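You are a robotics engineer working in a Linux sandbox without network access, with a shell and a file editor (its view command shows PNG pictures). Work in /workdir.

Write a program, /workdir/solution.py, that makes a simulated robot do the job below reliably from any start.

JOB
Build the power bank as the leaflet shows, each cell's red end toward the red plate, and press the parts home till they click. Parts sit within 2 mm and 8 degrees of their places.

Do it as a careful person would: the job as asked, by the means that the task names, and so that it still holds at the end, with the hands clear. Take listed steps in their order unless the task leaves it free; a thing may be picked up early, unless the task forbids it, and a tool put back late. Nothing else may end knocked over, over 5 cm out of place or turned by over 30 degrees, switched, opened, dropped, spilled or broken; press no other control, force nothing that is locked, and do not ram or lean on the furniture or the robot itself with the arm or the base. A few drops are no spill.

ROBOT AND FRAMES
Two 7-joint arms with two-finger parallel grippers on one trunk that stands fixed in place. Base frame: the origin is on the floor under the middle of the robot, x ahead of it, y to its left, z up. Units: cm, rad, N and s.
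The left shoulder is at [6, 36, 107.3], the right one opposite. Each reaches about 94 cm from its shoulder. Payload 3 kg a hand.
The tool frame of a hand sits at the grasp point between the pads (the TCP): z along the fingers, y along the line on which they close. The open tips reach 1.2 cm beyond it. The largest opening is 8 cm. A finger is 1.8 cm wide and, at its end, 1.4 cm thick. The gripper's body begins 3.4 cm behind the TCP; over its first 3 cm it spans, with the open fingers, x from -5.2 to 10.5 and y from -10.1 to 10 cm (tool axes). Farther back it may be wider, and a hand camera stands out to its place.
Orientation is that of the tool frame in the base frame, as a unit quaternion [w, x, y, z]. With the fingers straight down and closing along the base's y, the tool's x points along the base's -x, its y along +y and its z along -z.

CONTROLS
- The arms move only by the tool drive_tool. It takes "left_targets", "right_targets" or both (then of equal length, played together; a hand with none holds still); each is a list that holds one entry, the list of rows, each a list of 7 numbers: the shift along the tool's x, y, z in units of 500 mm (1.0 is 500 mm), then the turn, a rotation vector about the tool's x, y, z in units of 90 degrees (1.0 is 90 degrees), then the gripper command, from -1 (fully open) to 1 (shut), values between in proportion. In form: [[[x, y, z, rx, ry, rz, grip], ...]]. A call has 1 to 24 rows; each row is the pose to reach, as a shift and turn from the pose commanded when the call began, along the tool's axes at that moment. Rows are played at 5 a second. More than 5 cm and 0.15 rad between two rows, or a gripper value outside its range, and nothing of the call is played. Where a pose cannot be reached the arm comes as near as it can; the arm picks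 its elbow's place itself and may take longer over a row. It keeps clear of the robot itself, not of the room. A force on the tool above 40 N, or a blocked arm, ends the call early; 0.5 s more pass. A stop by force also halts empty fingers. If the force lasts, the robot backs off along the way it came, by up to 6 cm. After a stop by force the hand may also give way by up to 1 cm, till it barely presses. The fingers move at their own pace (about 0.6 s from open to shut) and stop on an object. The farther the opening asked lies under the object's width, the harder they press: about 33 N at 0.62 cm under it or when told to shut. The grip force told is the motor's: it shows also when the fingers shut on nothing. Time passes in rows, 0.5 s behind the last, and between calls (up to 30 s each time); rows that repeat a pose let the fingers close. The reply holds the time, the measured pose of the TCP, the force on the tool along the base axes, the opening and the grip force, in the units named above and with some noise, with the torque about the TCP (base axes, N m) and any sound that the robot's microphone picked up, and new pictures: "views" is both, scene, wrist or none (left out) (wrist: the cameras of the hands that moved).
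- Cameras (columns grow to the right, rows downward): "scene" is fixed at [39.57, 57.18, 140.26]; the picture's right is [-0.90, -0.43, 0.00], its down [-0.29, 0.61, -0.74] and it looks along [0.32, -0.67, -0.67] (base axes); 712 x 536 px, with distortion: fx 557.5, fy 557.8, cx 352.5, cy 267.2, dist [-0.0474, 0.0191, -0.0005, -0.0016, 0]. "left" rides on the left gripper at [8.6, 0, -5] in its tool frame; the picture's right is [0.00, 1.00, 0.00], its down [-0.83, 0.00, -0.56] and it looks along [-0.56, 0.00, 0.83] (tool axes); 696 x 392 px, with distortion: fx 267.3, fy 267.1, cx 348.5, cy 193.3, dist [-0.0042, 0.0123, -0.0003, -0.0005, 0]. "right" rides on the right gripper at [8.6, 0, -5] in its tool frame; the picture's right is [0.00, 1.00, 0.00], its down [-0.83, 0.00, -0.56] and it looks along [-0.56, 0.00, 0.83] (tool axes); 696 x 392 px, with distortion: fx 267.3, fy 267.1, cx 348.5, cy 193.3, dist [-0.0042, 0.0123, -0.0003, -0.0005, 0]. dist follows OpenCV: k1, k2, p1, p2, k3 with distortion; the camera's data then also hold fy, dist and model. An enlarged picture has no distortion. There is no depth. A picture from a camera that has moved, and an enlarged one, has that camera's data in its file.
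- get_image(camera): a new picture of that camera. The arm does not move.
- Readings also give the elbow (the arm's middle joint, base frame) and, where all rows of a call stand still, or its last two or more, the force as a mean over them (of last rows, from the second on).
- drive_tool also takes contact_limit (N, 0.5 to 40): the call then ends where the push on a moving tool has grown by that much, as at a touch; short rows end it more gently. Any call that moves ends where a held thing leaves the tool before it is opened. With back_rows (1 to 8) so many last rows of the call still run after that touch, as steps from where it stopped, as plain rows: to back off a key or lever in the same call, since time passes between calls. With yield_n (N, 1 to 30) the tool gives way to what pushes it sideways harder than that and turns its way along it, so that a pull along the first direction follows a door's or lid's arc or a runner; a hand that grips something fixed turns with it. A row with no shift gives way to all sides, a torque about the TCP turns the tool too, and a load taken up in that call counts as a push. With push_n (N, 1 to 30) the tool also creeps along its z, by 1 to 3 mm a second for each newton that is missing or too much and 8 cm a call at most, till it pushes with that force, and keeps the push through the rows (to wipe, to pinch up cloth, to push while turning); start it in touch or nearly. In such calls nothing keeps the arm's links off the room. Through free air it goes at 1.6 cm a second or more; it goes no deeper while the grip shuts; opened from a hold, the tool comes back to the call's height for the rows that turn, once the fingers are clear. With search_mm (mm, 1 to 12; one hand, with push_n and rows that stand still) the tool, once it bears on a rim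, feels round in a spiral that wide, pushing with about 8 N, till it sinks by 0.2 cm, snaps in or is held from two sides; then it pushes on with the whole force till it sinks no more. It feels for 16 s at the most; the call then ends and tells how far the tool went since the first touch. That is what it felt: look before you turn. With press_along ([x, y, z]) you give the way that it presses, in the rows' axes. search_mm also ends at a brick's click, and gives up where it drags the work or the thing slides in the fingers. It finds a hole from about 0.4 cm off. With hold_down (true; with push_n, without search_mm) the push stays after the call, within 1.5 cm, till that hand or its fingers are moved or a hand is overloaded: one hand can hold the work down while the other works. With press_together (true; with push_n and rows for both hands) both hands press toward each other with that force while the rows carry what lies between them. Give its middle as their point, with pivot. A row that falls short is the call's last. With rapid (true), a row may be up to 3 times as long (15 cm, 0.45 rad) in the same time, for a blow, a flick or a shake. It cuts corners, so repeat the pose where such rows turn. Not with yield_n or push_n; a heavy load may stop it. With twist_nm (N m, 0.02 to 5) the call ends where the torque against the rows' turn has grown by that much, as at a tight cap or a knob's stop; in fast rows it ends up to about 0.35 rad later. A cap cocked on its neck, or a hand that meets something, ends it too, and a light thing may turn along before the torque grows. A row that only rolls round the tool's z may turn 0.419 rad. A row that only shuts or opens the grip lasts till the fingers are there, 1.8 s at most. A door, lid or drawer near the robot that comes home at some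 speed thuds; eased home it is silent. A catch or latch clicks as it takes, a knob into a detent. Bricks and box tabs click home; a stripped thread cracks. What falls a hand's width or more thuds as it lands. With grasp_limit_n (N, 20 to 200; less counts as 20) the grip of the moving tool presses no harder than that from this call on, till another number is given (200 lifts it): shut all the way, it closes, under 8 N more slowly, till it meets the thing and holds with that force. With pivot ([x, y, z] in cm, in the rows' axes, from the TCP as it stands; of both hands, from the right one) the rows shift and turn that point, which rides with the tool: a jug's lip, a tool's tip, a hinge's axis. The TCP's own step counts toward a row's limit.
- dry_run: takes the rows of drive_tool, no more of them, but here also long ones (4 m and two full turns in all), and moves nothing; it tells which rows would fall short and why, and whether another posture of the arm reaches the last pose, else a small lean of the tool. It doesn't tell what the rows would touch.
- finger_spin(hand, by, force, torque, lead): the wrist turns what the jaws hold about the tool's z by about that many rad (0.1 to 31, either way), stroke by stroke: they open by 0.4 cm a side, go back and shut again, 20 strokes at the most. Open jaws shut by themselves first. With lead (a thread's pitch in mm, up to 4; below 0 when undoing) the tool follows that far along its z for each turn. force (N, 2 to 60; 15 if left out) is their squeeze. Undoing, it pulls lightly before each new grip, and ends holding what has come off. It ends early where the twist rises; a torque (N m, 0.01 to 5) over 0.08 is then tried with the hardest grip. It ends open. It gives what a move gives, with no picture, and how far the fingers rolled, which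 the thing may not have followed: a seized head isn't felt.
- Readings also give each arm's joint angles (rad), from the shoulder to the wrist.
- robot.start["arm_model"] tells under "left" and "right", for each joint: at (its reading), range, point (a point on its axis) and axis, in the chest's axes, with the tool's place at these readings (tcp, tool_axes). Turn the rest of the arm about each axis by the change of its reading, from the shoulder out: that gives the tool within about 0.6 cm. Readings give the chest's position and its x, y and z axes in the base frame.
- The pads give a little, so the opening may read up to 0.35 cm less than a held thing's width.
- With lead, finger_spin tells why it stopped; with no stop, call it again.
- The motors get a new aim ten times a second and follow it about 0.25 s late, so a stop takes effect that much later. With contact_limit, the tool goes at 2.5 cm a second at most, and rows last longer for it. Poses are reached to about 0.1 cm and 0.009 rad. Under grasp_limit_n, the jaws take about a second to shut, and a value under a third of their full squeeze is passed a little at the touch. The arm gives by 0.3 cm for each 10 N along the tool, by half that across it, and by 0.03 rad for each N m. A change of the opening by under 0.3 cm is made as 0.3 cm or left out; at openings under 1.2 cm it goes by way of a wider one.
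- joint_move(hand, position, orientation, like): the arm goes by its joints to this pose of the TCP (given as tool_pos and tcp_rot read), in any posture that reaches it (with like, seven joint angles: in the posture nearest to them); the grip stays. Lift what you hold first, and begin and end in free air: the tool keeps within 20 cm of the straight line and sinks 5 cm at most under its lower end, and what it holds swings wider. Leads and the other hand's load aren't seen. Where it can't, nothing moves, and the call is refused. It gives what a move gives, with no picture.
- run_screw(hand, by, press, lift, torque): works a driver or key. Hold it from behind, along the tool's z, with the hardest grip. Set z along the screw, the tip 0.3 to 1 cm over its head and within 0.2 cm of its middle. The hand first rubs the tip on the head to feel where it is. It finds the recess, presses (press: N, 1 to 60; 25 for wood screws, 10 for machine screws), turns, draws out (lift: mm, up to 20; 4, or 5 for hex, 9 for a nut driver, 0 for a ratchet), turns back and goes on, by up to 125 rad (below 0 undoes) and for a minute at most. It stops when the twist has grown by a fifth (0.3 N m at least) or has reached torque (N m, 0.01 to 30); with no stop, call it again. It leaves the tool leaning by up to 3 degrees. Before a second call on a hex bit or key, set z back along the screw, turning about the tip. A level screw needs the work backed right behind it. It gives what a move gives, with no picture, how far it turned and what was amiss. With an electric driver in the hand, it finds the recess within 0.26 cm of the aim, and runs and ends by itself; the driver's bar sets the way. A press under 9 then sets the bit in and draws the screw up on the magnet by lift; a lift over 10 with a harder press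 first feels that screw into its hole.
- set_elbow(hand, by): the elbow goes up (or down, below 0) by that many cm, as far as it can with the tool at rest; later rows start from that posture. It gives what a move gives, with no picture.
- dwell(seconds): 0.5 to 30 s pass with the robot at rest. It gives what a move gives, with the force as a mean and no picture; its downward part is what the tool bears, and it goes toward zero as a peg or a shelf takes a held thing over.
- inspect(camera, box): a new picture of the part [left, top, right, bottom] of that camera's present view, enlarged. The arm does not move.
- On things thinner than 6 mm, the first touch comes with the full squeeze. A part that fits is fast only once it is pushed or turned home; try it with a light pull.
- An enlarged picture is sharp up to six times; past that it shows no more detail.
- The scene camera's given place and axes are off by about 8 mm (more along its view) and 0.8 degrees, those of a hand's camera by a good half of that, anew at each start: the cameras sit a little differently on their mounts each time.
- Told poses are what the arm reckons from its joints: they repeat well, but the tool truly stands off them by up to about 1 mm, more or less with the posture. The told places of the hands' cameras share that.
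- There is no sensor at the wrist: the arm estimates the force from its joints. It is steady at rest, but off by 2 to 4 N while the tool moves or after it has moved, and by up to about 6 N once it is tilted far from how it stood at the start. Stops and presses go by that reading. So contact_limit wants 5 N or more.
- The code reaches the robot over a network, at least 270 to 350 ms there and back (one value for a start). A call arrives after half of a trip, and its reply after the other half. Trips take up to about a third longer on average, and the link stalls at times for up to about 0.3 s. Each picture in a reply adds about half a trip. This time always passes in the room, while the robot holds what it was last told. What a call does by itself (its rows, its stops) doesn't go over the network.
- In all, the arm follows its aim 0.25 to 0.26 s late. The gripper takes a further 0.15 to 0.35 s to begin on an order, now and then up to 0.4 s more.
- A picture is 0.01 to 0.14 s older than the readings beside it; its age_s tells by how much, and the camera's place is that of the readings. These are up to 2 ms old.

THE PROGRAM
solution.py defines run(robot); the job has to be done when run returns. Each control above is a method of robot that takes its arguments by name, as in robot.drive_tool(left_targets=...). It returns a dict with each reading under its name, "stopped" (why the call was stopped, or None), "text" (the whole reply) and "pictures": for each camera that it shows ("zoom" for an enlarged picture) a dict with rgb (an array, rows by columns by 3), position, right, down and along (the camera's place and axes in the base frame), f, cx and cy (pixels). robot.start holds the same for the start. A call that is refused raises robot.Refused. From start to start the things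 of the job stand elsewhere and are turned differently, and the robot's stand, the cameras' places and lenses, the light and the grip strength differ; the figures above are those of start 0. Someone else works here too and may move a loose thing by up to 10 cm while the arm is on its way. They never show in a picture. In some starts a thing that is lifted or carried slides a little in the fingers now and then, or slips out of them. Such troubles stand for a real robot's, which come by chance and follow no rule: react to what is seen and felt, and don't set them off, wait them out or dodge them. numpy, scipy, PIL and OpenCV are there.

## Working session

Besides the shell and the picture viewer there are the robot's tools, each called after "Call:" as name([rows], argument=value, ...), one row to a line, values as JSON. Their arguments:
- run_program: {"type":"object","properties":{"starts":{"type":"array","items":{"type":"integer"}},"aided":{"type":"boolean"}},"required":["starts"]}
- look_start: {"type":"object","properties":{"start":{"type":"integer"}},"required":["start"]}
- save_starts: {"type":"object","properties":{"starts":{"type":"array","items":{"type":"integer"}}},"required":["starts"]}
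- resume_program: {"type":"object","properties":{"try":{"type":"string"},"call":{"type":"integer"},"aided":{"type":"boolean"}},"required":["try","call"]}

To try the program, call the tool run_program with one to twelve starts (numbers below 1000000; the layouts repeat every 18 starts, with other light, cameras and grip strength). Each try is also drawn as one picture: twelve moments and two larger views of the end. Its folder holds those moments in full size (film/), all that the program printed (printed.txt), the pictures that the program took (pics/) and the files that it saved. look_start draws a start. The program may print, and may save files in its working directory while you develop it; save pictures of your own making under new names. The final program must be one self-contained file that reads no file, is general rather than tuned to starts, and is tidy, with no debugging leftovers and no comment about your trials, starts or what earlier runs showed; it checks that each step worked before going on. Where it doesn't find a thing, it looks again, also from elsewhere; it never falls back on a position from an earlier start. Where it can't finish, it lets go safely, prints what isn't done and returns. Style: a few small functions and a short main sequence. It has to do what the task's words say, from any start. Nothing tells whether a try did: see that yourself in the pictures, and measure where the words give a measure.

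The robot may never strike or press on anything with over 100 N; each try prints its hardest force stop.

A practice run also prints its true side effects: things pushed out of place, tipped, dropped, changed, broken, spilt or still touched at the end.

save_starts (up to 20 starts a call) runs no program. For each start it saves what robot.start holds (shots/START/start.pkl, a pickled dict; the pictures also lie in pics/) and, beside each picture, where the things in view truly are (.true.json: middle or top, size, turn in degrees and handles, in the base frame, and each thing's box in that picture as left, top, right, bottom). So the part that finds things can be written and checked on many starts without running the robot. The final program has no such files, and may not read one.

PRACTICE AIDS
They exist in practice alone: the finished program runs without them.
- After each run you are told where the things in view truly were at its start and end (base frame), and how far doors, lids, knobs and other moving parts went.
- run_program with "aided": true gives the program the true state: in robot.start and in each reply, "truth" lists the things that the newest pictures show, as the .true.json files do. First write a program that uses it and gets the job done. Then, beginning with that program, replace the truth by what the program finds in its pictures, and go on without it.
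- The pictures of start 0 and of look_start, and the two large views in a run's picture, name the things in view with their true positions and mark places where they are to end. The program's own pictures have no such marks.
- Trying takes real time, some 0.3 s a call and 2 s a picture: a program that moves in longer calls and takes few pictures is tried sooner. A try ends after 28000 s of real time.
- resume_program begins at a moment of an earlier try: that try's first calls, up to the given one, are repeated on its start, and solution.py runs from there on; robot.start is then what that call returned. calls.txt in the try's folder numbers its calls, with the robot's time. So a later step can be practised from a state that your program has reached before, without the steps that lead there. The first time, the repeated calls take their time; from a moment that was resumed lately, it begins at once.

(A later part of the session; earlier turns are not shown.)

```bash
cd /workdir && cat src/a_geometry.py src/c_picture.py
```

```text
"""Builds the power bank of the leaflet with two arms and their hand cameras. Lengths in cm, angles in rad."""
import contextlib
import copy
import itertools
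from dataclasses import dataclass
from functools import cached_property

import cv2
import numpy as np
from scipy import ndimage
from scipy.spatial.transform import Rotation

PI = np.pi
X, Y, Z = np.eye(3)


# ---------------------------------------------------------------- poses (4 x 4 matrices)

def shift(x=0.0, y=0.0, z=0.0):
    pose = np.eye(4)
    pose[:3, 3] = x, y, z
    return pose


def turn(rotvec):
    pose = np.eye(4)
    pose[:3, :3] = cv2.Rodrigues(np.asarray(rotvec, float))[0]
    return pose


def inverse(pose):
    return np.linalg.inv(pose)


def apply(pose, points):
    return np.asarray(points, float) @ pose[:3, :3].T + pose[:3, 3]


def rotvec(pose):
    return Rotation.from_matrix(pose[:3, :3]).as_rotvec()


def nudged(pose, change):
    """The pose shifted by change[:3] and turned about its own origin by change[3:], both in the outer frame."""
    result = turn(change[3:6]) @ pose
    result[:3, 3] = pose[:3, 3] + change[:3]
    return result


def distance(pose, other, lever):
    """How far two poses are apart; a turn counts as the arc at that lever."""
    return np.hypot(np.linalg.norm((pose - other)[:3, 3]), lever * np.linalg.norm(rotvec(inverse(pose) @ other)))


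def wrapped(angle):
    return (angle + PI) % (2 * PI) - PI


def heading(vector):
    return np.arctan2(vector[1], vector[0])


def unit(vectors):
    return vectors / (np.linalg.norm(vectors, axis=-1, keepdims=True) + 1e-12)


# ---------------------------------------------------------------- shapes

EDGE, WHITE, DARK, RED, ORANGE, YELLOW, GREEN, TEAL, BLUE, NAVY, PURPLE, BLACK = range(12)


@dataclass
class Shape:
    """Samples of edges and coloured faces to match in pictures, and the convex solids that can hide them.

    A sample holds: point on the axis of its rounding, tangent, the two face normals, radius, its solid, its colour.
    A solid is a list of planes (normal, offset). A negative radius marks the inner corner of a recess.
    """
    samples: np.ndarray
    solids: list

    def __add__(self, other):
        samples = other.samples.copy()
        samples[samples[:, 13] >= 0, 13] += len(self.solids)
        return Shape(np.vstack([self.samples, samples]), self.solids + other.solids)

    def moved(self, pose):
        samples, back = self.samples.copy(), inverse(pose)
        samples[:, :12] = (samples[:, :12].reshape(-1, 3) @ pose[:3, :3].T).reshape(-1, 12)
        samples[:, :3] += pose[:3, 3]
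        return Shape(samples, [planes @ back for planes in self.solids])

    def only(self, keep):
        return Shape(self.samples[keep], self.solids)

    def unpainted(self, where):
        """Without the samples of colour for whose points and normals that function holds."""
        return self.only((self.samples[:, 14] == EDGE) | ~where(self.samples[:, :3].T, self.samples[:, 6:9].T))

    def see_through(self):
        samples = self.samples.copy()
        samples[:, 13] = -1
        return Shape(samples, [])

    def painted(self, colour, most=np.inf):
        """An even choice of the samples of that colour."""
        rows = np.flatnonzero(self.samples[:, 14] == colour)
        return self.only(rows[np.arange(len(rows)) * 0.618034 % 1 * len(rows) < most])

    def thinned(self, edges, spots):
        """At most so many samples of edges, and so many of each colour."""
        chosen = [self.painted(colour, spots if colour else edges).samples for colour in [EDGE] + self.colours()]
        return Shape(np.vstack(chosen), self.solids)

    def colours(self):
        return sorted(set(self.samples[:, 14].astype(int)) - {EDGE})

    def cloud(self):
        """Points on the surface, for telling how near a gripper comes."""
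        centre, first, second, radius = (self.samples[:, k:m] for k, m in ((0, 3), (6, 9), (9, 12), (12, 13)))
        return centre + radius * unit(first + second)

    def hides(self, points, eye, owner=-1):
        """Which points lie behind a solid other than their own."""
        if not self.solids or not len(points):
            return np.zeros(len(points), bool)
        planes, firsts = np.vstack(self.solids), np.cumsum([0] + [len(each) for each in self.solids[:-1]])
        rate = ((eye - points) @ planes[:, :3].T + 1e-12).astype(np.float32)
        crossing = -(points @ planes[:, :3].T + planes[:, 3] + 0.004).astype(np.float32) / rate
        enter = np.maximum.reduceat(crossing * (rate < 0), firsts, 1).clip(0)
        leave = np.minimum.reduceat(np.where(rate > 0, crossing, 1), firsts, 1).clip(max=1)
        return ((enter < leave) & (np.reshape(owner, (-1, 1)) != np.arange(len(firsts)))).any(1)

    def seen_from(self, eye):
        """Points, tangents and colours of the visible samples, and which of them lie on an outline."""
        centre, tangent, first, second = (self.samples[:, k:k + 3] for k in (0, 3, 6, 9))
        radius, owner, colour = self.samples[:, 12:].T
        sight = unit(eye - centre)
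        a, b = (first * sight).sum(1), (second * sight).sum(1)
        outline = (a * b < 0) & (radius >= 0)
        facing = (a * b > 0) & (a + b > 0.45) & (radius < 0.09)
        outward = unit(np.where(outline[:, None], abs(b)[:, None] * first + abs(a)[:, None] * second, first + second))
        points = centre + abs(radius)[:, None] * outward
        keep = np.flatnonzero(outline | facing)
        keep = keep[~self.hides(points[keep], eye, owner[keep])]
        return points[keep], tangent[keep], colour[keep], outline[keep]


def join(shapes):
    return sum(shapes, Shape(np.zeros((0, 15)), []))


def sample_rows(centre, tangent, first, second, radius=0.0, solid=-1, colour=EDGE):
    return np.hstack([*np.broadcast_arrays(centre, tangent, first, second), np.tile([radius, solid, colour], (len(centre), 1))])


def spread(length, step=0.12):
    """Evenly spaced offsets from the middle of a length."""
    count = int(np.ceil(length / step - 0.1))
    return (np.arange(count) + 0.5 - count / 2) * length / max(count, 1)


def contour(length, width, corner, step=0.12):
    """Points and outward normals round a rectangle with rounded corners."""
    inner = np.array([length / 2 - corner, width / 2 - corner, 0])
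    points, normals = [], []
    for side, along in ((X, Y), (Y, -X), (-X, -Y), (-Y, X)):
        for offset in spread(2 * abs(inner @ along), step):
            points.append(inner * side + corner * side + offset * along)
            normals.append(side)
        for offset in spread(corner * PI / 2 if corner > 0.09 else 0, step):
            normals.append(np.cos(PI / 4 + offset / corner) * side + np.sin(PI / 4 + offset / corner) * along)
            points.append(inner * (side + along) + corner * normals[-1])
    return np.array(points), np.array(normals)


def mark(length, width, level, x=0.0, y=0.0, corner=0.0):
    """An outline on a level face."""
    points, normals = contour(length, width, corner)
    return Shape(sample_rows(points + [x, y, level], np.cross(Z, normals), Z, Z), [])


def paint(colour, length, width, level, x=0.0, y=0.0, facing=Z):
    """A patch of colour on a level face."""
    points = np.array([[x + u, y + v, level] for u in spread(length, 0.45) for v in spread(width, 0.45)])
    return Shape(sample_rows(points, X, facing, facing, colour=colour), [])


def recess(length, width, low, high, x=0.0, y=0.0, corner=0.0):
    """The rim of a hollow and the foot of its walls."""
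    points, normals = contour(length, width, corner)
    foot = Shape(sample_rows(points + [x, y, low], np.cross(Z, normals), -normals, Z, -1e-6), [])
    return mark(length, width, high, x, y, corner) + foot


def solid(length, width, low, high, x=0.0, y=0.0, corner=0.0):
    """An upright prism that only hides what is behind it."""
    inner = np.array([length / 2 - corner, width / 2 - corner, 0])
    sides = [np.cos(a) * X + np.sin(a) * Y for a in np.linspace(0, 2 * PI, 16 if corner > 0.2 else 4, endpoint=False)]
    planes = [[*side, -abs(side) @ inner - corner] for side in sides] + [[*Z, -high], [*-Z, low]]
    return Shape(np.zeros((0, 15)), [np.array(planes)]).moved(shift(x, y))


def block(colour, length, width, low, high, x=0.0, y=0.0, corner=0.0, bevel=0.02, foot=0.0):
    """An upright prism with rounded corners and rims; foot is a larger rounding of its lower rim."""
    corner = max(corner, bevel)
    points, normals = contour(length, width, corner)
    rows = [sample_rows(points - radius * (normals + cap) + level * Z, np.cross(Z, normals), normals, cap, radius, 0)
            for level, cap, radius in ((high, Z, bevel), (low, -Z, max(foot, bevel)))]
    inner, middle = np.array([length / 2 - corner, width / 2 - corner, 0]), (low + high) / 2
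    heights = middle + spread(high - low - 2 * bevel)
    rows += [sample_rows(inner * (a + b) + heights[:, None] * Z, Z, a, b, corner, 0) for a in (X, -X) for b in (Y, -Y)]
    points, normals = contour(length, width, corner, 0.45)
    rows += [sample_rows(points + (middle + up) * Z, Z, normals, normals, 0, 0, colour) for up in spread(high - low, 0.45)]
    caps = join(paint(colour, length - 0.6 * corner, width - 0.6 * corner, level, facing=cap) for level, cap in ((high, Z), (low, -Z)))
    return (Shape(np.vstack(rows), solid(length, width, low, high, corner=corner).solids) + caps).moved(shift(x, y))


# ---------------------------------------------------------------- pictures and matching

# Hue (degrees, from and to), saturation and brightness of each colour.
COLOURS = {WHITE: (0, 360, 0, 0.2, 78, 999), DARK: (0, 360, 0, 0.4, 0, 150), RED: (330, 18, 0.3, 1, 35, 999),
           ORANGE: (5, 34, 0.4, 1, 50, 999), YELLOW: (28, 66, 0.45, 1, 40, 999), GREEN: (95, 185, 0.15, 1, 20, 999),
           TEAL: (170, 205, 0.3, 1, 30, 999), BLUE: (203, 240, 0.42, 1, 30, 999), NAVY: (205, 250, 0.16, 0.6, 12, 115),
           PURPLE: (242, 295, 0.22, 1, 30, 999), BLACK: (0, 360, 0, 1, 0, 95)}
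WAYS = np.arange(8) * PI / 8


def mosaic(tiles):
    """Joins enlargements that were taken from one place at one zoom, and evens out their brightness."""
    centres = np.array([[tile["cx"], tile["cy"]] for tile in tiles])
    corners = np.round(centres.max(0) - centres).astype(int)
    rgb = np.zeros((*corners.max(0)[::-1] + tiles[0]["rgb"].shape[:2], 3), np.float32)
    for tile, (left, top) in zip(tiles, corners):
        place = rgb[top:top + tile["rgb"].shape[0], left:left + tile["rgb"].shape[1]]
        gain = np.sqrt((place.sum() + 1) / (tile["rgb"][place > 0].sum() + 1))
        rgb /= gain
        place[:] = tile["rgb"] * gain
    return {**tiles[-1], "rgb": rgb, "cx": centres[:, 0].max(), "cy": centres[:, 1].max()}


class Picture:
    """A hand camera's picture; correction is the camera's offset from its told pose, white its colour cast."""

    def __init__(self, data, correction=np.eye(4), white=1.0):
        self.rgb = np.asarray(data["rgb"] / white, np.float32)
        self.focal, self.centre = data["f"], np.array([data["cx"], data["cy"]])
        self.told = shift(*data["position"])
        self.told[:3, :3] = Rotation.from_matrix(np.array([data["right"], data["down"], data["along"]]).T).as_matrix()
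        self.pose = self.told @ correction
        self.smooth = cv2.GaussianBlur(20 * np.sqrt(self.rgb + 15), (0, 0), 0.9)
        self.grain = 0.15 + np.median(np.linalg.norm(np.gradient(self.smooth[::3], axis=1), axis=2))
        self.spread, self.cover = {}, join([])

    def fresh(self):
        """A copy with colours of its own."""
        picture = copy.copy(self)
        picture.colours = copy.deepcopy(self.colours)
        return picture

    def behind(self, shape, pose):
        """The same picture, in which that shape is known to hide what lies behind it."""
        picture = copy.copy(self)
        picture.cover = self.cover + shape.only([]).moved(inverse(self.pose) @ pose)
        return picture

    @cached_property
    def colours(self):
        hue, saturation, value = cv2.split(cv2.cvtColor(cv2.GaussianBlur(self.rgb, (0, 0), 0.9), cv2.COLOR_RGB2HSV))
        return {colour: (((hue - h0) % 360 <= (h1 - h0 - 0.01) % 360) & (s0 <= saturation) & (saturation <= s1)
                         & (v0 <= value) & (value <= v1)).astype(np.uint8) for colour, (h0, h1, s0, s1, v0, v1) in COLOURS.items()}

    @cached_property
    def ridges(self):
        """For eight directions, how clear an edge lies across them (0 to 100)."""
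        down, right = np.gradient(self.smooth / self.grain, axis=(0, 1))
        xx, xy, yy = (np.einsum("ijk,ijk->ij", a, b) for a, b in ((right, right), (right, down), (down, down)))
        across = (1.5 * np.cos(2 * way) * (xx - yy) + 3 * np.sin(2 * way) * xy - (xx + yy) / 2 for way in WAYS)
        return [(100 * clarity(np.sqrt(np.maximum(each, 0)))).astype(np.uint8) for each in across]

    def widened(self, radius):
        """The ridges, each spread by about that many pixels."""
        if radius not in self.spread:
            self.spread[radius] = [cv2.blur(cv2.dilate(each, np.ones((2 * radius + 1,) * 2)), (2 * radius + 1,) * 2) for each in self.ridges]
        return self.spread[radius]

    def pixels(self, points):
        """Pixels of points given in the camera's frame."""
        return points[..., :2] / np.maximum(points[..., 2:], 0.1) * self.focal + self.centre

    def project(self, points):
        return self.pixels((points - self.pose[:3, 3]) @ self.pose[:3, :3])

    def scale(self, point):
        """Pixels to the cm at that point."""
        return self.focal / max((point - self.pose[:3, 3]) @ self.pose[:3, 2], 3)

    def on_level(self, pixels, level):
        """Where the rays through these pixels meet a level plane."""
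        flat = (np.asarray(pixels, float) - self.centre) / self.focal
        rays = np.concatenate([flat, np.ones_like(flat[..., :1])], -1) @ self.pose[:3, :3].T
        return self.pose[:3, 3] + rays * (level - self.pose[2, 3]) / np.minimum(rays[..., 2:], -1e-3)

    def inside(self, pixels, margin=3):
        return ((pixels > margin) & (pixels < np.array(self.rgb.shape[1::-1]) - 1 - margin)).all(-1)

    def shows(self, points):
        local = apply(inverse(self.pose), points)
        return self.inside(self.pixels(local)) & ~self.cover.hides(local, np.zeros(3))

    def blank(self, thing):
        """Takes a known thing's colours out, so that it is not found again."""
        hull = cv2.convexHull(np.clip(self.project(thing.cloud), -9999, 9999).astype(np.int32))
        for colour in thing.kind.shape.colours():
            cv2.fillConvexPoly(self.colours[colour], hull, 0)

    def sample(self, image, pixels, border=cv2.BORDER_REPLICATE):
        grid = pixels.reshape(len(pixels), -1, 2).astype(np.float32)
        return cv2.remap(image, grid, None, cv2.INTER_LINEAR, borderMode=border).reshape(pixels.shape[:-1] + image.shape[2:])


def clarity(contrast):
    """0 for a contrast within the picture's grain, up to 1 for a plain edge."""
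    return np.clip(1 - 1.8 / np.maximum(contrast, 0.1), 0, 0.8) / 0.8


class Edges:
    """The visible edge points of a shape in a picture, with the picture's contrast across each of them."""

    def __init__(self, picture, shape, in_camera, reach, most=900):
        eye = inverse(in_camera)[:3, 3]
        points, tangents, _, outline = shape.painted(EDGE).seen_from(eye)
        keep = np.flatnonzero(picture.inside(picture.pixels(apply(in_camera, points))))
        keep = keep[::1 + len(keep) // most]
        keep = keep[~picture.cover.hides(apply(in_camera, points[keep]), np.zeros(3))]
        self.picture, self.points, self.outline, self.reach = picture, points[keep], outline[keep], int(reach)
        self.pixels = picture.pixels(apply(in_camera, self.points))
        along = unit(picture.pixels(apply(in_camera, self.points + 0.01 * tangents[keep])) - self.pixels)
        self.normals = along[:, ::-1] * [1, -1]
        self.contrast = np.zeros((0, 2 * self.reach + 3))
        if len(keep):
            line = self.pixels[:, None] + np.arange(-self.reach - 2, self.reach + 3)[:, None] * self.normals[:, None]
            strips = [picture.sample(picture.smooth, line + side * along[:, None]) for side in (-3, -1.5, 0, 1.5, 3)]
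            profile = np.mean(strips, 0)
            across = np.linalg.norm(profile[:, 2:] - profile[:, :-2], axis=2) / 2
            lengthwise = np.linalg.norm(strips[-1] - strips[0], axis=2)[:, 1:-1] / 6
            self.contrast = np.sqrt(np.maximum(across ** 2 - 2 * lengthwise ** 2, 0)) / picture.grain

    def offsets(self, in_camera):
        """How many pixels each point moves across its edge if the shape has that pose."""
        return ((self.picture.pixels(apply(in_camera, self.points)) - self.pixels) * self.normals).sum(1)

    def nearest(self):
        """For each point the offset of the likeliest edge in the picture, and a weight."""
        before, middle, after = self.contrast[:, :-2], self.contrast[:, 1:-1], self.contrast[:, 2:]
        steps = np.arange(-self.reach, self.reach + 1)
        peaks = (middle >= before) & (middle > after) & (middle > 1.8)
        merit = peaks * np.sqrt(middle) * np.exp(-(steps / self.reach) ** 2)
        best = np.arange(len(merit)), merit.argmax(1)
        bend = np.minimum(before[best] - 2 * middle[best] + after[best], -1e-6)
        weight = peaks[best] * np.minimum(middle[best] / 6, 1) * np.where(self.outline, 1, 0.6)
        return steps[best[1]] + np.clip((before[best] - after[best]) / (2 * bend), -0.5, 0.5), weight


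def jacobian(function, at):
    here = function(at)
    return here, np.array([(function(at + step) - here) / 1e-4 for step in 1e-4 * np.eye(len(at))]).T


def align(views, poses_of, leeway, reaches=(6, 4, 3, 2), start=None):
    """Finds the numbers for which poses_of(numbers) lays the shapes of the views on the edges of their pictures.

    A view is (picture, shape); poses_of gives each shape's pose in its camera; leeway is each number's prior.
    """
    leeway = np.asarray(leeway, float)
    numbers = np.zeros(len(leeway)) if start is None else np.array(start, float)
    for reach in reaches:
        edges = [Edges(picture, shape, pose, reach) for (picture, shape), pose in zip(views, poses_of(numbers))]
        wanted, weight = np.hstack([each.nearest() for each in edges])
        _, slopes = jacobian(lambda at: np.hstack([e.offsets(pose) for e, pose in zip(edges, poses_of(at))]), numbers)
        step = np.zeros(len(numbers))
        for scale in np.geomspace(reach / 2, max(0.7, reach / 6), 6):
            trust = weight / (1 + ((slopes @ step - wanted) / scale) ** 2) ** 2 / 9
            step = np.linalg.solve(slopes.T * trust @ slopes + np.diag(leeway ** -2),
                                   slopes.T @ (trust * wanted) - numbers / leeway ** 2)
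        numbers = numbers + step
    return numbers


def refine(pictures, shape, pose, leeway, reach=0.3):
    """The poses within reach of the given one at which the shape fits each picture; they differ by small shifts."""
    def placed(numbers):
        offsets = np.reshape(np.r_[0, 0, 0, numbers[6:]], (-1, 3))
        return [shift(*offset) @ nudged(pose, numbers) for offset in offsets - offsets.mean(0)]

    def in_cameras(numbers):
        return [inverse(picture.pose) @ each for picture, each in zip(pictures, placed(numbers))]

    most = np.clip(reach * pictures[-1].scale(pose[:3, 3]), 3, 40)
    reaches = np.geomspace(most, 2, 2 + int(2 * np.log(most))).round()
    views = [(picture, shape) for picture in pictures]
    return placed(align(views, in_cameras, [*leeway, *[0.07] * 3 * len(views[1:])], reaches))


def edge_support(picture, shape, pose):
    """From 0 to 1, how well the picture shows the shape's edges at that pose."""
    edges = Edges(picture, shape, inverse(picture.pose) @ pose, 2, most=400)
    offsets, weight = edges.nearest()
    support = (weight > 0) * clarity(edges.contrast[:, 2:5].max(1)) ** 0.5 * np.exp(-(offsets / 1.8) ** 2)
    return np.average(support, weights=1 + edges.outline) if len(support) > 10 else 0.0


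def rate(picture, shape, pose):
    """From 0 to 1, how well the picture shows the shape's edges and colours at that pose; from near, edges tell more."""
    points, _, colours, _ = shape.thinned(0, 150).seen_from(apply(inverse(pose), picture.pose[:3, 3]))
    pixels, shown, shares, weights = picture.project(apply(pose, points)), picture.shows(apply(pose, points)), [0.5], [1e-6]
    for colour in np.unique(colours[shown]):
        shares.append(picture.sample(picture.colours[colour], pixels[shown & (colours == colour)]).mean())
        weights.append(np.sqrt((shown & (colours == colour)).sum()))
    least = np.interp(picture.scale(pose[:3, 3]), (22, 35), (0, 0.4))
    return edge_support(picture, shape, pose) * (least + (1 - least) * np.average(shares, weights=weights))


def locate(picture, shape, pose, leeway):
    """The pose at which the shape fits best, sought from places in ever wider rings round the given one."""
    best, lengthwise = (-1, pose), heading(pose[:3, int(abs(pose[2, 0]) > 0.7)])
    for radius, count, handicap in ((0, 1, 0), (0.15, 4, 0), (0.45, 8, 0.15)):
        for angle in lengthwise + np.linspace(0, 2 * PI, 0 if handicap and best[0] > 0.62 else count, endpoint=False):
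            fit = refine([picture], shape, shift(radius * np.cos(angle), radius * np.sin(angle)) @ pose, leeway, 0.2)[0]
            best = max(best, (edge_support(picture, shape, fit) - handicap, fit), key=lambda pair: pair[0])
    return best[1]


def stencil(picture, shape, pose, level):
    """Where on the level the shape's visible samples appear, in which layer each is looked up, and its weight."""
    points, tangents, colours, _ = shape.seen_from(apply(inverse(pose), picture.pose[:3, 3]))
    pixels, edge = picture.project(apply(pose, points)), colours == EDGE
    way = np.round(heading((picture.project(apply(pose, points + 0.01 * tangents)) - pixels).T) * 8 / PI + 4) % 8
    weights = (colours == colours[:, None]).sum(1) ** -0.5
    weights *= np.where(edge, 0.6 / weights[edge].sum(initial=1e-9), 0.4 / weights[~edge].sum(initial=1e-9))
    return np.c_[picture.on_level(pixels, level)[:, :2], np.where(edge, way, 7 + colours), weights]


def scan(picture, shape, turns, centre, span, step, taken=()):
    """Lays the shape, in each of these turns, on every untaken place of a square; gives the best as (score, pose)."""
    shape = shape.thinned(140, 50)
    half, rim = round(span / step), round(1.7 * np.linalg.norm(shape.cloud(), axis=1).max() / step) + 2
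    level = centre[2] + turns[0][2, 3]
    ticks = np.arange(-half - rim, half + rim + 1) * step
    places = np.stack(np.meshgrid(centre[0] + ticks, centre[1] + ticks, level, indexing="ij"), -1)[:, :, 0]
    grid, places = picture.project(places), places[rim:-rim, rim:-rim].reshape(-1, 3)
    untaken = (np.linalg.norm(places[:, None] - np.reshape(taken, (-1, 3)), axis=2) > 0.8).all(1)
    colours = [100 * picture.sample(picture.colours[colour], grid, cv2.BORDER_CONSTANT) for colour in COLOURS]
    widened = picture.widened(round(step * picture.scale(centre)))
    layers = np.array([picture.sample(each, grid, cv2.BORDER_CONSTANT) for each in widened] + colours, np.float32)
    windows = np.lib.stride_tricks.sliding_window_view(layers / 100, (2 * half + 1,) * 2, axis=(1, 2))
    found = []
    for each in turns:
        rows = stencil(picture, shape, shift(*centre) @ each, level)
        x, y = np.clip(np.round((rows[:, :2] - centre[:2]) / step).astype(int) + rim, 0, 2 * rim).T
        scores = np.tensordot(rows[:, 3].astype(np.float32), windows[rows[:, 2].astype(int), x, y], 1).ravel() * untaken
        found.append((scores.max(), shift(*places[scores.argmax(), :2], centre[2]) @ each))
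    return sorted(found, key=lambda pair: -pair[0])
```

```bash
cd /workdir && cat src/d_arm.py src/e_sight.py
```

```text
# ---------------------------------------------------------------- arms

DOWN = turn(PI * Y)
MOUNT = shift(8.6, 0, -5.1) @ turn(-0.6 * Y) @ turn(PI / 2 * Z)
FRAME = np.array([696, 390])
EASY_POSTURE = [0, -0.3, 0, 2.4, 0, 1, 0]
FINEST = 75     # pixels to the cm beyond which enlarging is of no use
STIFFNESS = 20  # N for each cm that the tool is driven into a thing
SKID = 0.27     # for each such cm, how far it would slide away from the shoulder


class Trouble(Exception):
    """A step did not work as planned."""


class CaseMoved(Trouble):
    """The case is not where it was last seen."""


class Arm:
    def __init__(self, robot, name, side):
        self.robot, self.name, self.side, self.reply = robot, name, side, robot.start
        self.shoulder = np.add(robot.start["chest position"], (6, 36 * side, 0))
        self.home = shift(*self.shoulder + (30, 12 * side, -1)) @ DOWN
        self.lens = Picture(robot.get_image(camera=name)["pictures"][name])
        self.correction, self.white = np.eye(4), 1.0
        self.opening, self.clicks, self.shunned = 8.0, 0, []

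    def read(self, key):
        return np.array(self.reply[f"{self.name}_{key}"], float)

    def pose(self):
        pose = shift(*self.read("tool_pos"))
        pose[:3, :3] = Rotation.from_quat(np.roll(self.read("tcp_rot"), -1)).as_matrix()
        return pose

    def numbers(self, pose):
        """Position, lean from the vertical, and yaw within the wrist's range."""
        lean = unit(np.cross(-Z, pose[:3, 2])) * np.arccos(np.clip(-pose[2, 2], -1, 1))
        middle = heading(apply(pose, -20.7 * Z) - self.shoulder) - 0.785 * self.side
        return np.r_[pose[:3, 3], lean, middle + wrapped(heading((turn(-lean) @ pose @ DOWN)[:3, 0]) - middle)]

    def strain(self, poses):
        """How awkward each of these poses is for the arm; infinite beyond its reach."""
        along = poses[..., :3, 2]
        flange = poses[..., :3, 3] - 20.7 * along - self.shoulder
        span = np.hypot((flange * along).sum(-1), np.linalg.norm(np.cross(flange, along), axis=-1) - 8.8)
        roll = abs(wrapped(heading(poses[..., :3, 1].T) - PI / 2 - heading(flange.T) + 0.785 * self.side))
        cost = np.maximum(abs(span - 48) - 14, 0) ** 2 / 20 + 0.2 * roll + 4 * np.maximum(roll - 2.1, 0)
        for failed in self.shunned:
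            cost = cost + 6 * np.exp(-(((poses - failed) / [0.5, 0.5, 0.5, 4]) ** 2).sum((-2, -1)))
        return np.where((23 < span) & (span < 70.3) & (roll < 2.6), cost, np.inf)

    def line(self, start, goal, step=4.5):
        """Poses from start to goal, a row apart, slower toward both ends."""
        first, change = self.numbers(start), self.numbers(goal) - self.numbers(start)
        rows = max(np.linalg.norm(change[:3]) / step, (np.linalg.norm(change[3:6]) + abs(change[6])) / 0.145)
        shares = np.cumsum([0.5, *[1] * int(rows), 0.5, 0.15])
        return [shift(*at[:3]) @ turn(at[3:6]) @ turn(at[6] * Z) @ DOWN for at in first + np.outer(shares / shares[-1], change)]

    def play(self, poses, rest=2, **options):
        """Drives through the poses and rests for some rows; tells why it was stopped on the way, if it was."""
        poses, grip = [self.pose()] + poses + poses[-1:] * rest, np.clip(1 - self.opening / 4, -1, 1)
        for first in range(0, len(poses) - 1, 20):
            steps = inverse(poses[first]) @ np.array(poses[first + 1:first + 21])
            rows = [np.r_[step[:3, 3] / 50, rotvec(step) / (PI / 2), grip].tolist() for step in steps]
            self.reply = self.robot.drive_tool(**{self.name + "_targets": [rows]}, **options)
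            self.clicks += any(sound in str(self.reply.get("heard")) for sound in ("snap", "click"))
            if self.reply["stopped"]:
                break
        return self.reply["stopped"]

    def follow(self, poses, rest=2):
        """Drives through free air and checks that the tool got there, if need be with a second go."""
        for way in (poses, None):
            if self.play(way or self.line(self.pose(), poses[-1]), rest):
                raise Trouble(f"the {self.name} arm was stopped: {self.reply['stopped']}")
            if distance(self.pose(), poses[-1], 8) < 0.6:
                return
        self.shunned.append(poses[-1])
        raise Trouble(f"the {self.name} arm fell short")

    def move(self, goal, step=4.5, rest=2):
        self.follow(self.line(self.pose(), goal, step), rest)

    def twist(self):
        """How far the upper arm has wound round; it grows over many moves, till joints come to their ends."""
        return abs(self.read("joint angles")[2])

    def unwind(self):
        """Takes the easy posture again, with the tool where it is."""
        with contextlib.suppress(self.robot.Refused):
            self.reply = self.robot.joint_move(hand=self.name, position=self.read("tool_pos").tolist(),
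                                               orientation=self.read("tcp_rot").tolist(), like=EASY_POSTURE)

    def settle(self, goal, tolerance=0.05):
        """Goes to a pose nearby and works off what error is left."""
        for _ in range(3):
            if distance(self.pose(), goal, 4) > tolerance:
                self.move(goal, 1.0)

    def feel(self, goal, step=0.2):
        """Goes slowly toward the goal till the tool touches something; gives how far above the goal it ends."""
        self.play(self.line(self.pose(), goal, step), contact_limit=6)
        return self.pose()[2, 3] - goal[2, 3]

    def wiggle(self, radius):
        """Rubs lightly round a small spiral, so that a part on the rim of its seat slips in."""
        spiral = [(radius * np.sin(angle / 4), angle) for angle in np.linspace(0, 4 * PI, 17)[1:]]
        self.play([shift(r * np.cos(angle), r * np.sin(angle), -0.15) @ self.pose() for r, angle in spiral] + [self.pose()])

    def rise(self, height, step=1.5):
        self.play(self.line(self.pose(), shift(z=height) @ self.pose(), step), rest=0)

    def lower(self, goal, tolerance=0.2):
        """Lowers a part into a seat, with a wiggle if it catches on the rim; gives how far above the goal it ends."""
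        for radius in (0.1, 0.17):
            if (height := self.feel(goal)) < tolerance:
                return height
            self.wiggle(radius)
        return self.feel(goal)

    def press(self, force):
        """Presses down on what the tool touches, up to that force or a click, and eases off again."""
        way = -Z - SKID * unit((self.pose()[:3, 3] - self.shoulder) * (1, 1, 0))
        depth, clicks = 0.0, self.clicks
        while self.clicks == clicks and depth < 2 and (missing := force - self.read("contact_force")[2]) > 2:
            step = min(0.8 * missing / STIFFNESS, 0.45)
            if self.play([shift(*way * step * k / 3) @ self.pose() for k in (1, 2, 3)]):
                return
            depth += step
        self.play([shift(*-way * depth * k / 3) @ self.pose() for k in (1, 2, 3)], rest=0)

    def grip(self, opening):
        self.opening = opening
        self.play([self.pose()], rest=4)
        return self.read("finger_gap")

    def photo(self, points, least_zoom=1.0):
        """An enlarged picture of these points, joined from several where one would be too coarse."""
        local = apply(inverse(self.pose() @ MOUNT @ self.correction), points)
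        pixels = np.clip(self.lens.pixels(local), 0, FRAME)
        middle, extent = (pixels.max(0) + pixels.min(0)) / 2, np.ptp(pixels, axis=0) + 20
        finest = FINEST * np.median(local[:, 2]) / self.lens.focal
        size = np.round(FRAME / np.clip(min(*FRAME / extent, finest), least_zoom, 6))
        tiles = []
        for offset in itertools.product(*map(spread, np.minimum(extent, FRAME), 0.94 * size)):
            corner = np.clip(np.round(middle + offset - size / 2), 0, FRAME - size)
            tiles.append(self.robot.inspect(camera=self.name, box=[int(v) for v in (*corner, *corner + size)])["pictures"]["zoom"])
        picture = Picture(mosaic(tiles), self.correction, self.white)
        return picture.behind(finger_shape(self.read("finger_gap")), self.pose())


def looking_at(point, away, yaw, slant):
    """The tool's pose at which its camera looks at the point from that far away, slanted that much from the vertical."""
    camera = shift(*point) @ turn(yaw * Z) @ turn((PI - slant) * Y) @ turn(PI / 2 * Z) @ shift(z=-away)
    return camera @ inverse(MOUNT)


# ---------------------------------------------------------------- finding things

PLAN = np.stack(np.meshgrid(np.arange(22, 102, 0.25), np.arange(-56, 60, 0.25), 0.0, indexing="ij"), -1)[:, :, 0]
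LEVEL = (0.5, 0.5, 0.4, 0.03, 0.03, 0.2)  # leeway of a thing that rests on a level
FREE = (0.5, 0.5, 0.5, 0.15, 0.15, 0.2)
KNOWN = (0.2, 0.2, 0.06, 0.02, 0.02, 0.04)
IN_HAND = (0.1, 0.1, 0.03, 0.03, 0.03, 0.03)


@dataclass(eq=False)
class Thing:
    kind: Kind
    pose: np.ndarray
    score: float = 1.0

    def __lt__(self, other):
        return self.score < other.score

    @property
    def place(self):
        return self.pose[:3, 3]

    @property
    def cloud(self):
        return apply(self.pose, self.kind.cloud)

    @property
    def underside(self):
        """The height of the middle of the face on which it rests."""
        return self.place[2] - self.kind.size[abs(self.pose[2, :3]).argmax()] / 2

    @property
    def flat(self):
        return np.ptp(self.cloud[:, 2]) < 0.5

    def spans(self, point, margin=0.0):
        """Whether the point lies within the thing's outline, seen from above."""
        outline = cv2.convexHull(self.cloud[:, :2].astype(np.float32))
        return cv2.pointPolygonTest(outline, (float(point[0]), float(point[1])), True) > -margin


def match(pictures, kind, pose, leeway, reach=0.3):
    """The thing of that kind that the pictures show near the pose, with its score."""
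    poses = refine(pictures, kind.shape, pose, leeway, reach)
    return Thing(kind, np.mean(poses, 0), np.mean([rate(picture, kind.shape, each) for picture, each in zip(pictures, poses)]))


def resting(pictures, kind, pose, reach):
    """The match of a thing that should lie in plain view, level rather than leaning and upright rather than upside down."""
    thing = match(pictures, kind, pose, LEVEL, reach)
    if pictures[1:] and (leaning := match(pictures, kind, pose, FREE, reach)).score > 1.08 * thing.score:
        thing = leaning
    in_view = np.mean([picture.shows(thing.cloud[::5]) for picture in pictures])
    return Thing(kind, thing.pose, thing.score * min(0.1 + in_view, 1) ** 2 - 0.03 * (1 - thing.pose[2, 2]) ** 2)


def nearby(pose):
    """The pose and six beside it, from which a match may get past a neighbouring edge."""
    return [pose] + [pose @ shift(*0.15 * k * axis) for axis in (X, Y, Z) for k in SIGNS]


def identify(pictures, kind, foot, span, turns=None, known=()):
    """The best match of a thing that rests within span of the point foot and is none of the known things."""
    step = 0.1 if kind.radius < 5 else 0.2
    guesses = scan(pictures[0], kind.shape, turns or kind.rests, foot, span, step, [each.place for each in known if each.kind is kind])
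    tried, best = [], Thing(kind, shift(*foot), 0.0)
    for score, pose in guesses:
        if len(tried) == 4 * len(pictures) or score < max(0.6, guesses[0][0] - 0.08):
            break
        if all(np.linalg.norm(pose[:3] - (other @ twin)[:3]) > 0.7 for other in tried for twin in kind.twins):
            tried.append(pose)
            thing = resting(pictures[:1], kind, pose, 2.5 * step)
            best = max(best, resting(pictures, kind, thing.pose, 0.35) if pictures[1:] else thing)
    return best


def shows_through(picture, thing, shape, pose):
    """Whether the picture shows those edges of the shape that the thing would hide if it were there."""
    pose = locate(picture, shape, pose, KNOWN)
    hidden = ~picture.behind(thing.kind.shape, thing.pose).shows(apply(pose, shape.cloud()))
    return edge_support(picture, shape.only(hidden), pose) > 0.6


def right_way_round(pictures, meter):
    """The meter's pose or the reversed one, by whether the end that is seen best bears the digits."""
    picture, pose = max(itertools.product(pictures, (meter.pose, meter.pose @ turn(PI * Y))),
                        key=lambda view: unit(view[0].pose[:3, 3] - meter.place) @ view[1][:3, 2])
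    face = np.stack(np.meshgrid(spread(0.8, 0.03), spread(1.6, 0.03), METER.size[2] / 2), -1).reshape(-1, 3)
    shades = picture.sample(picture.rgb, picture.project(apply(locate(picture, METER.shape, pose, KNOWN), face))).mean(1)
    return pose if np.percentile(shades, 15) < 0.6 * np.percentile(shades, 90) else pose @ turn(PI * Y)


def search(picture, kind, level, area):
    """Matches of a kind wherever the picture shows its colours within the area (a mask on the plan)."""
    colours = [colour for colour in kind.shape.colours() if colour not in (DARK, GREEN)] or [DARK]
    found, span = [], 3.5 if kind.radius < 5 else 7
    while len(found) < 80:
        spots = PLAN[opened(area & on_plan(picture, sum(picture.colours[colour] for colour in colours), level + 0.6), 0)]
        if not len(spots):
            break
        near = spots[abs(spots - spots[0]).max(1) <= 2 * span - 2]
        centre = np.clip((near.min(0) + near.max(0)) / 2, spots[0] - span + 1, spots[0] + span - 1)
        found.append(identify([picture], kind, centre + level * Z, span))
        if found[-1].score > 0.6:
            picture.blank(found[-1])
        else:
            area = area & (abs(PLAN - centre).max(2) > span - 0.5)
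    return found


def distinct(things, least=0.4):
    """The fair ones of these matches, the best first, and only one at a place."""
    kept = []
    for thing in sorted(things, reverse=True):
        if thing.score > least and not any(other.spans(thing.place, 0.3) for other in kept):
            kept.append(thing)
    return kept


def on_plan(picture, mask, level):
    return picture.sample(mask.astype(np.uint8), picture.project(PLAN + level * Z), cv2.BORDER_CONSTANT) > 0


def bare_table(picture, level):
    """Where on the plan the picture shows the table's own colour."""
    tint = picture.sample(cv2.GaussianBlur(picture.rgb, (0, 0), 1.5), picture.project(PLAN + level * Z))
    tint, green = tint / (tint.sum(2, keepdims=True) + 1), on_plan(picture, picture.colours[GREEN], level)
    return green & (np.linalg.norm(tint - np.median(tint[green], 0), axis=2) < 0.035) if green.any() else green


def opened(mask, radius):
    """The parts of a mask on the plan that are at least twice that wide."""
    return ndimage.binary_opening(mask, np.ones((1 + round(8 * radius), 2 + round(8 * radius))))


def depth_in(mask):
    """For each point of the plan, how far inside the mask it lies."""
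    return ndimage.distance_transform_edt(mask) / 4


def leaflet_foot(bare, white):
    """The longest straight line at which the bare table ends at something white: a frame on its middle, and its length."""
    goes_on = np.mean([np.roll(bare, -rows, 0) for rows in range(8, 48, 2)], 0) > 0.35
    points = np.vstack([PLAN[np.roll(bare, 5, 0) & white & ~np.roll(white, 1, 0) & ~goes_on], PLAN[-1, -1]])
    best = np.zeros((0, 3)), 0.0
    for angle in spread(1.4, 0.01):
        local = apply(turn(-angle * Z), points)
        on_line = abs(local[::4, None, 0] - local[:, 0]) < 0.3
        best = max(best, (local[on_line[on_line.sum(1).argmax()]], angle), key=lambda line: len(line[0]))
    local, angle = best
    local = max(np.split(local := local[np.argsort(local[:, 1])], np.flatnonzero(np.diff(local[:, 1]) > 5) + 1), key=len)
    return turn(angle * Z) @ shift(local[:, 0].mean() - 0.7, (local[0, 1] + local[-1, 1]) / 2), np.ptp(local[:, 1])


def fit_camera(fingers, tool, opening, pictures, case):
    """The camera's offset from its told pose, from a picture of the fingers and two of the case; also the case."""
    shape, upright, fingers.cover = finger_shape(opening), shift(*-tool[:3, 3]) @ tool, join([])
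    guesses = scan(fingers, shape, [shift(z=z) @ upright for z in sorted(spread(3, 0.2), key=abs)], tool[:3, 3], 1.6, 0.08)
    seen = max((refine([fingers], shape, pose, (1, 1, 1, 1e-4, 1e-4, 1e-4))[0] for _, pose in guesses[:5]),
               key=lambda pose: rate(fingers, shape, pose))
    offset = (inverse(fingers.told) @ tool @ inverse(seen) @ fingers.pose)[:3, 3]
    for picture in pictures:
        picture.pose = picture.told @ shift(*offset)
    case = identify(pictures[:1], CASE, case.place - 0.4 * Z, 4).pose

    def poses(numbers):
        placed = tool, nudged(case, numbers[6:]), shift(*numbers[12:]) @ nudged(case, numbers[6:])
        return [inverse(each.told @ nudged(np.eye(4), numbers)) @ pose for each, pose in zip([fingers] + pictures, placed)]

    views = [(fingers, shape)] + [(picture, CASE.shape) for picture in pictures]
    leeway = [1] * 3 + [0.01] * 3 + [1] * 3 + [1e-3, 1e-3, 0.1] + [0.03] * 3
    case = shift(*case[:3, 3]) @ turn(heading(case[:3, 0]) * Z)
    numbers = align(views, poses, leeway, (12, 10, 8, 6, 4, 3, 2, 2), np.r_[offset, np.zeros(12)])
    score = min(rate(picture, shape, picture.pose @ pose) for (picture, shape), pose in zip(views, poses(numbers)))
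    return nudged(np.eye(4), numbers), Thing(CASE, nudged(case, numbers[6:]), score)
```

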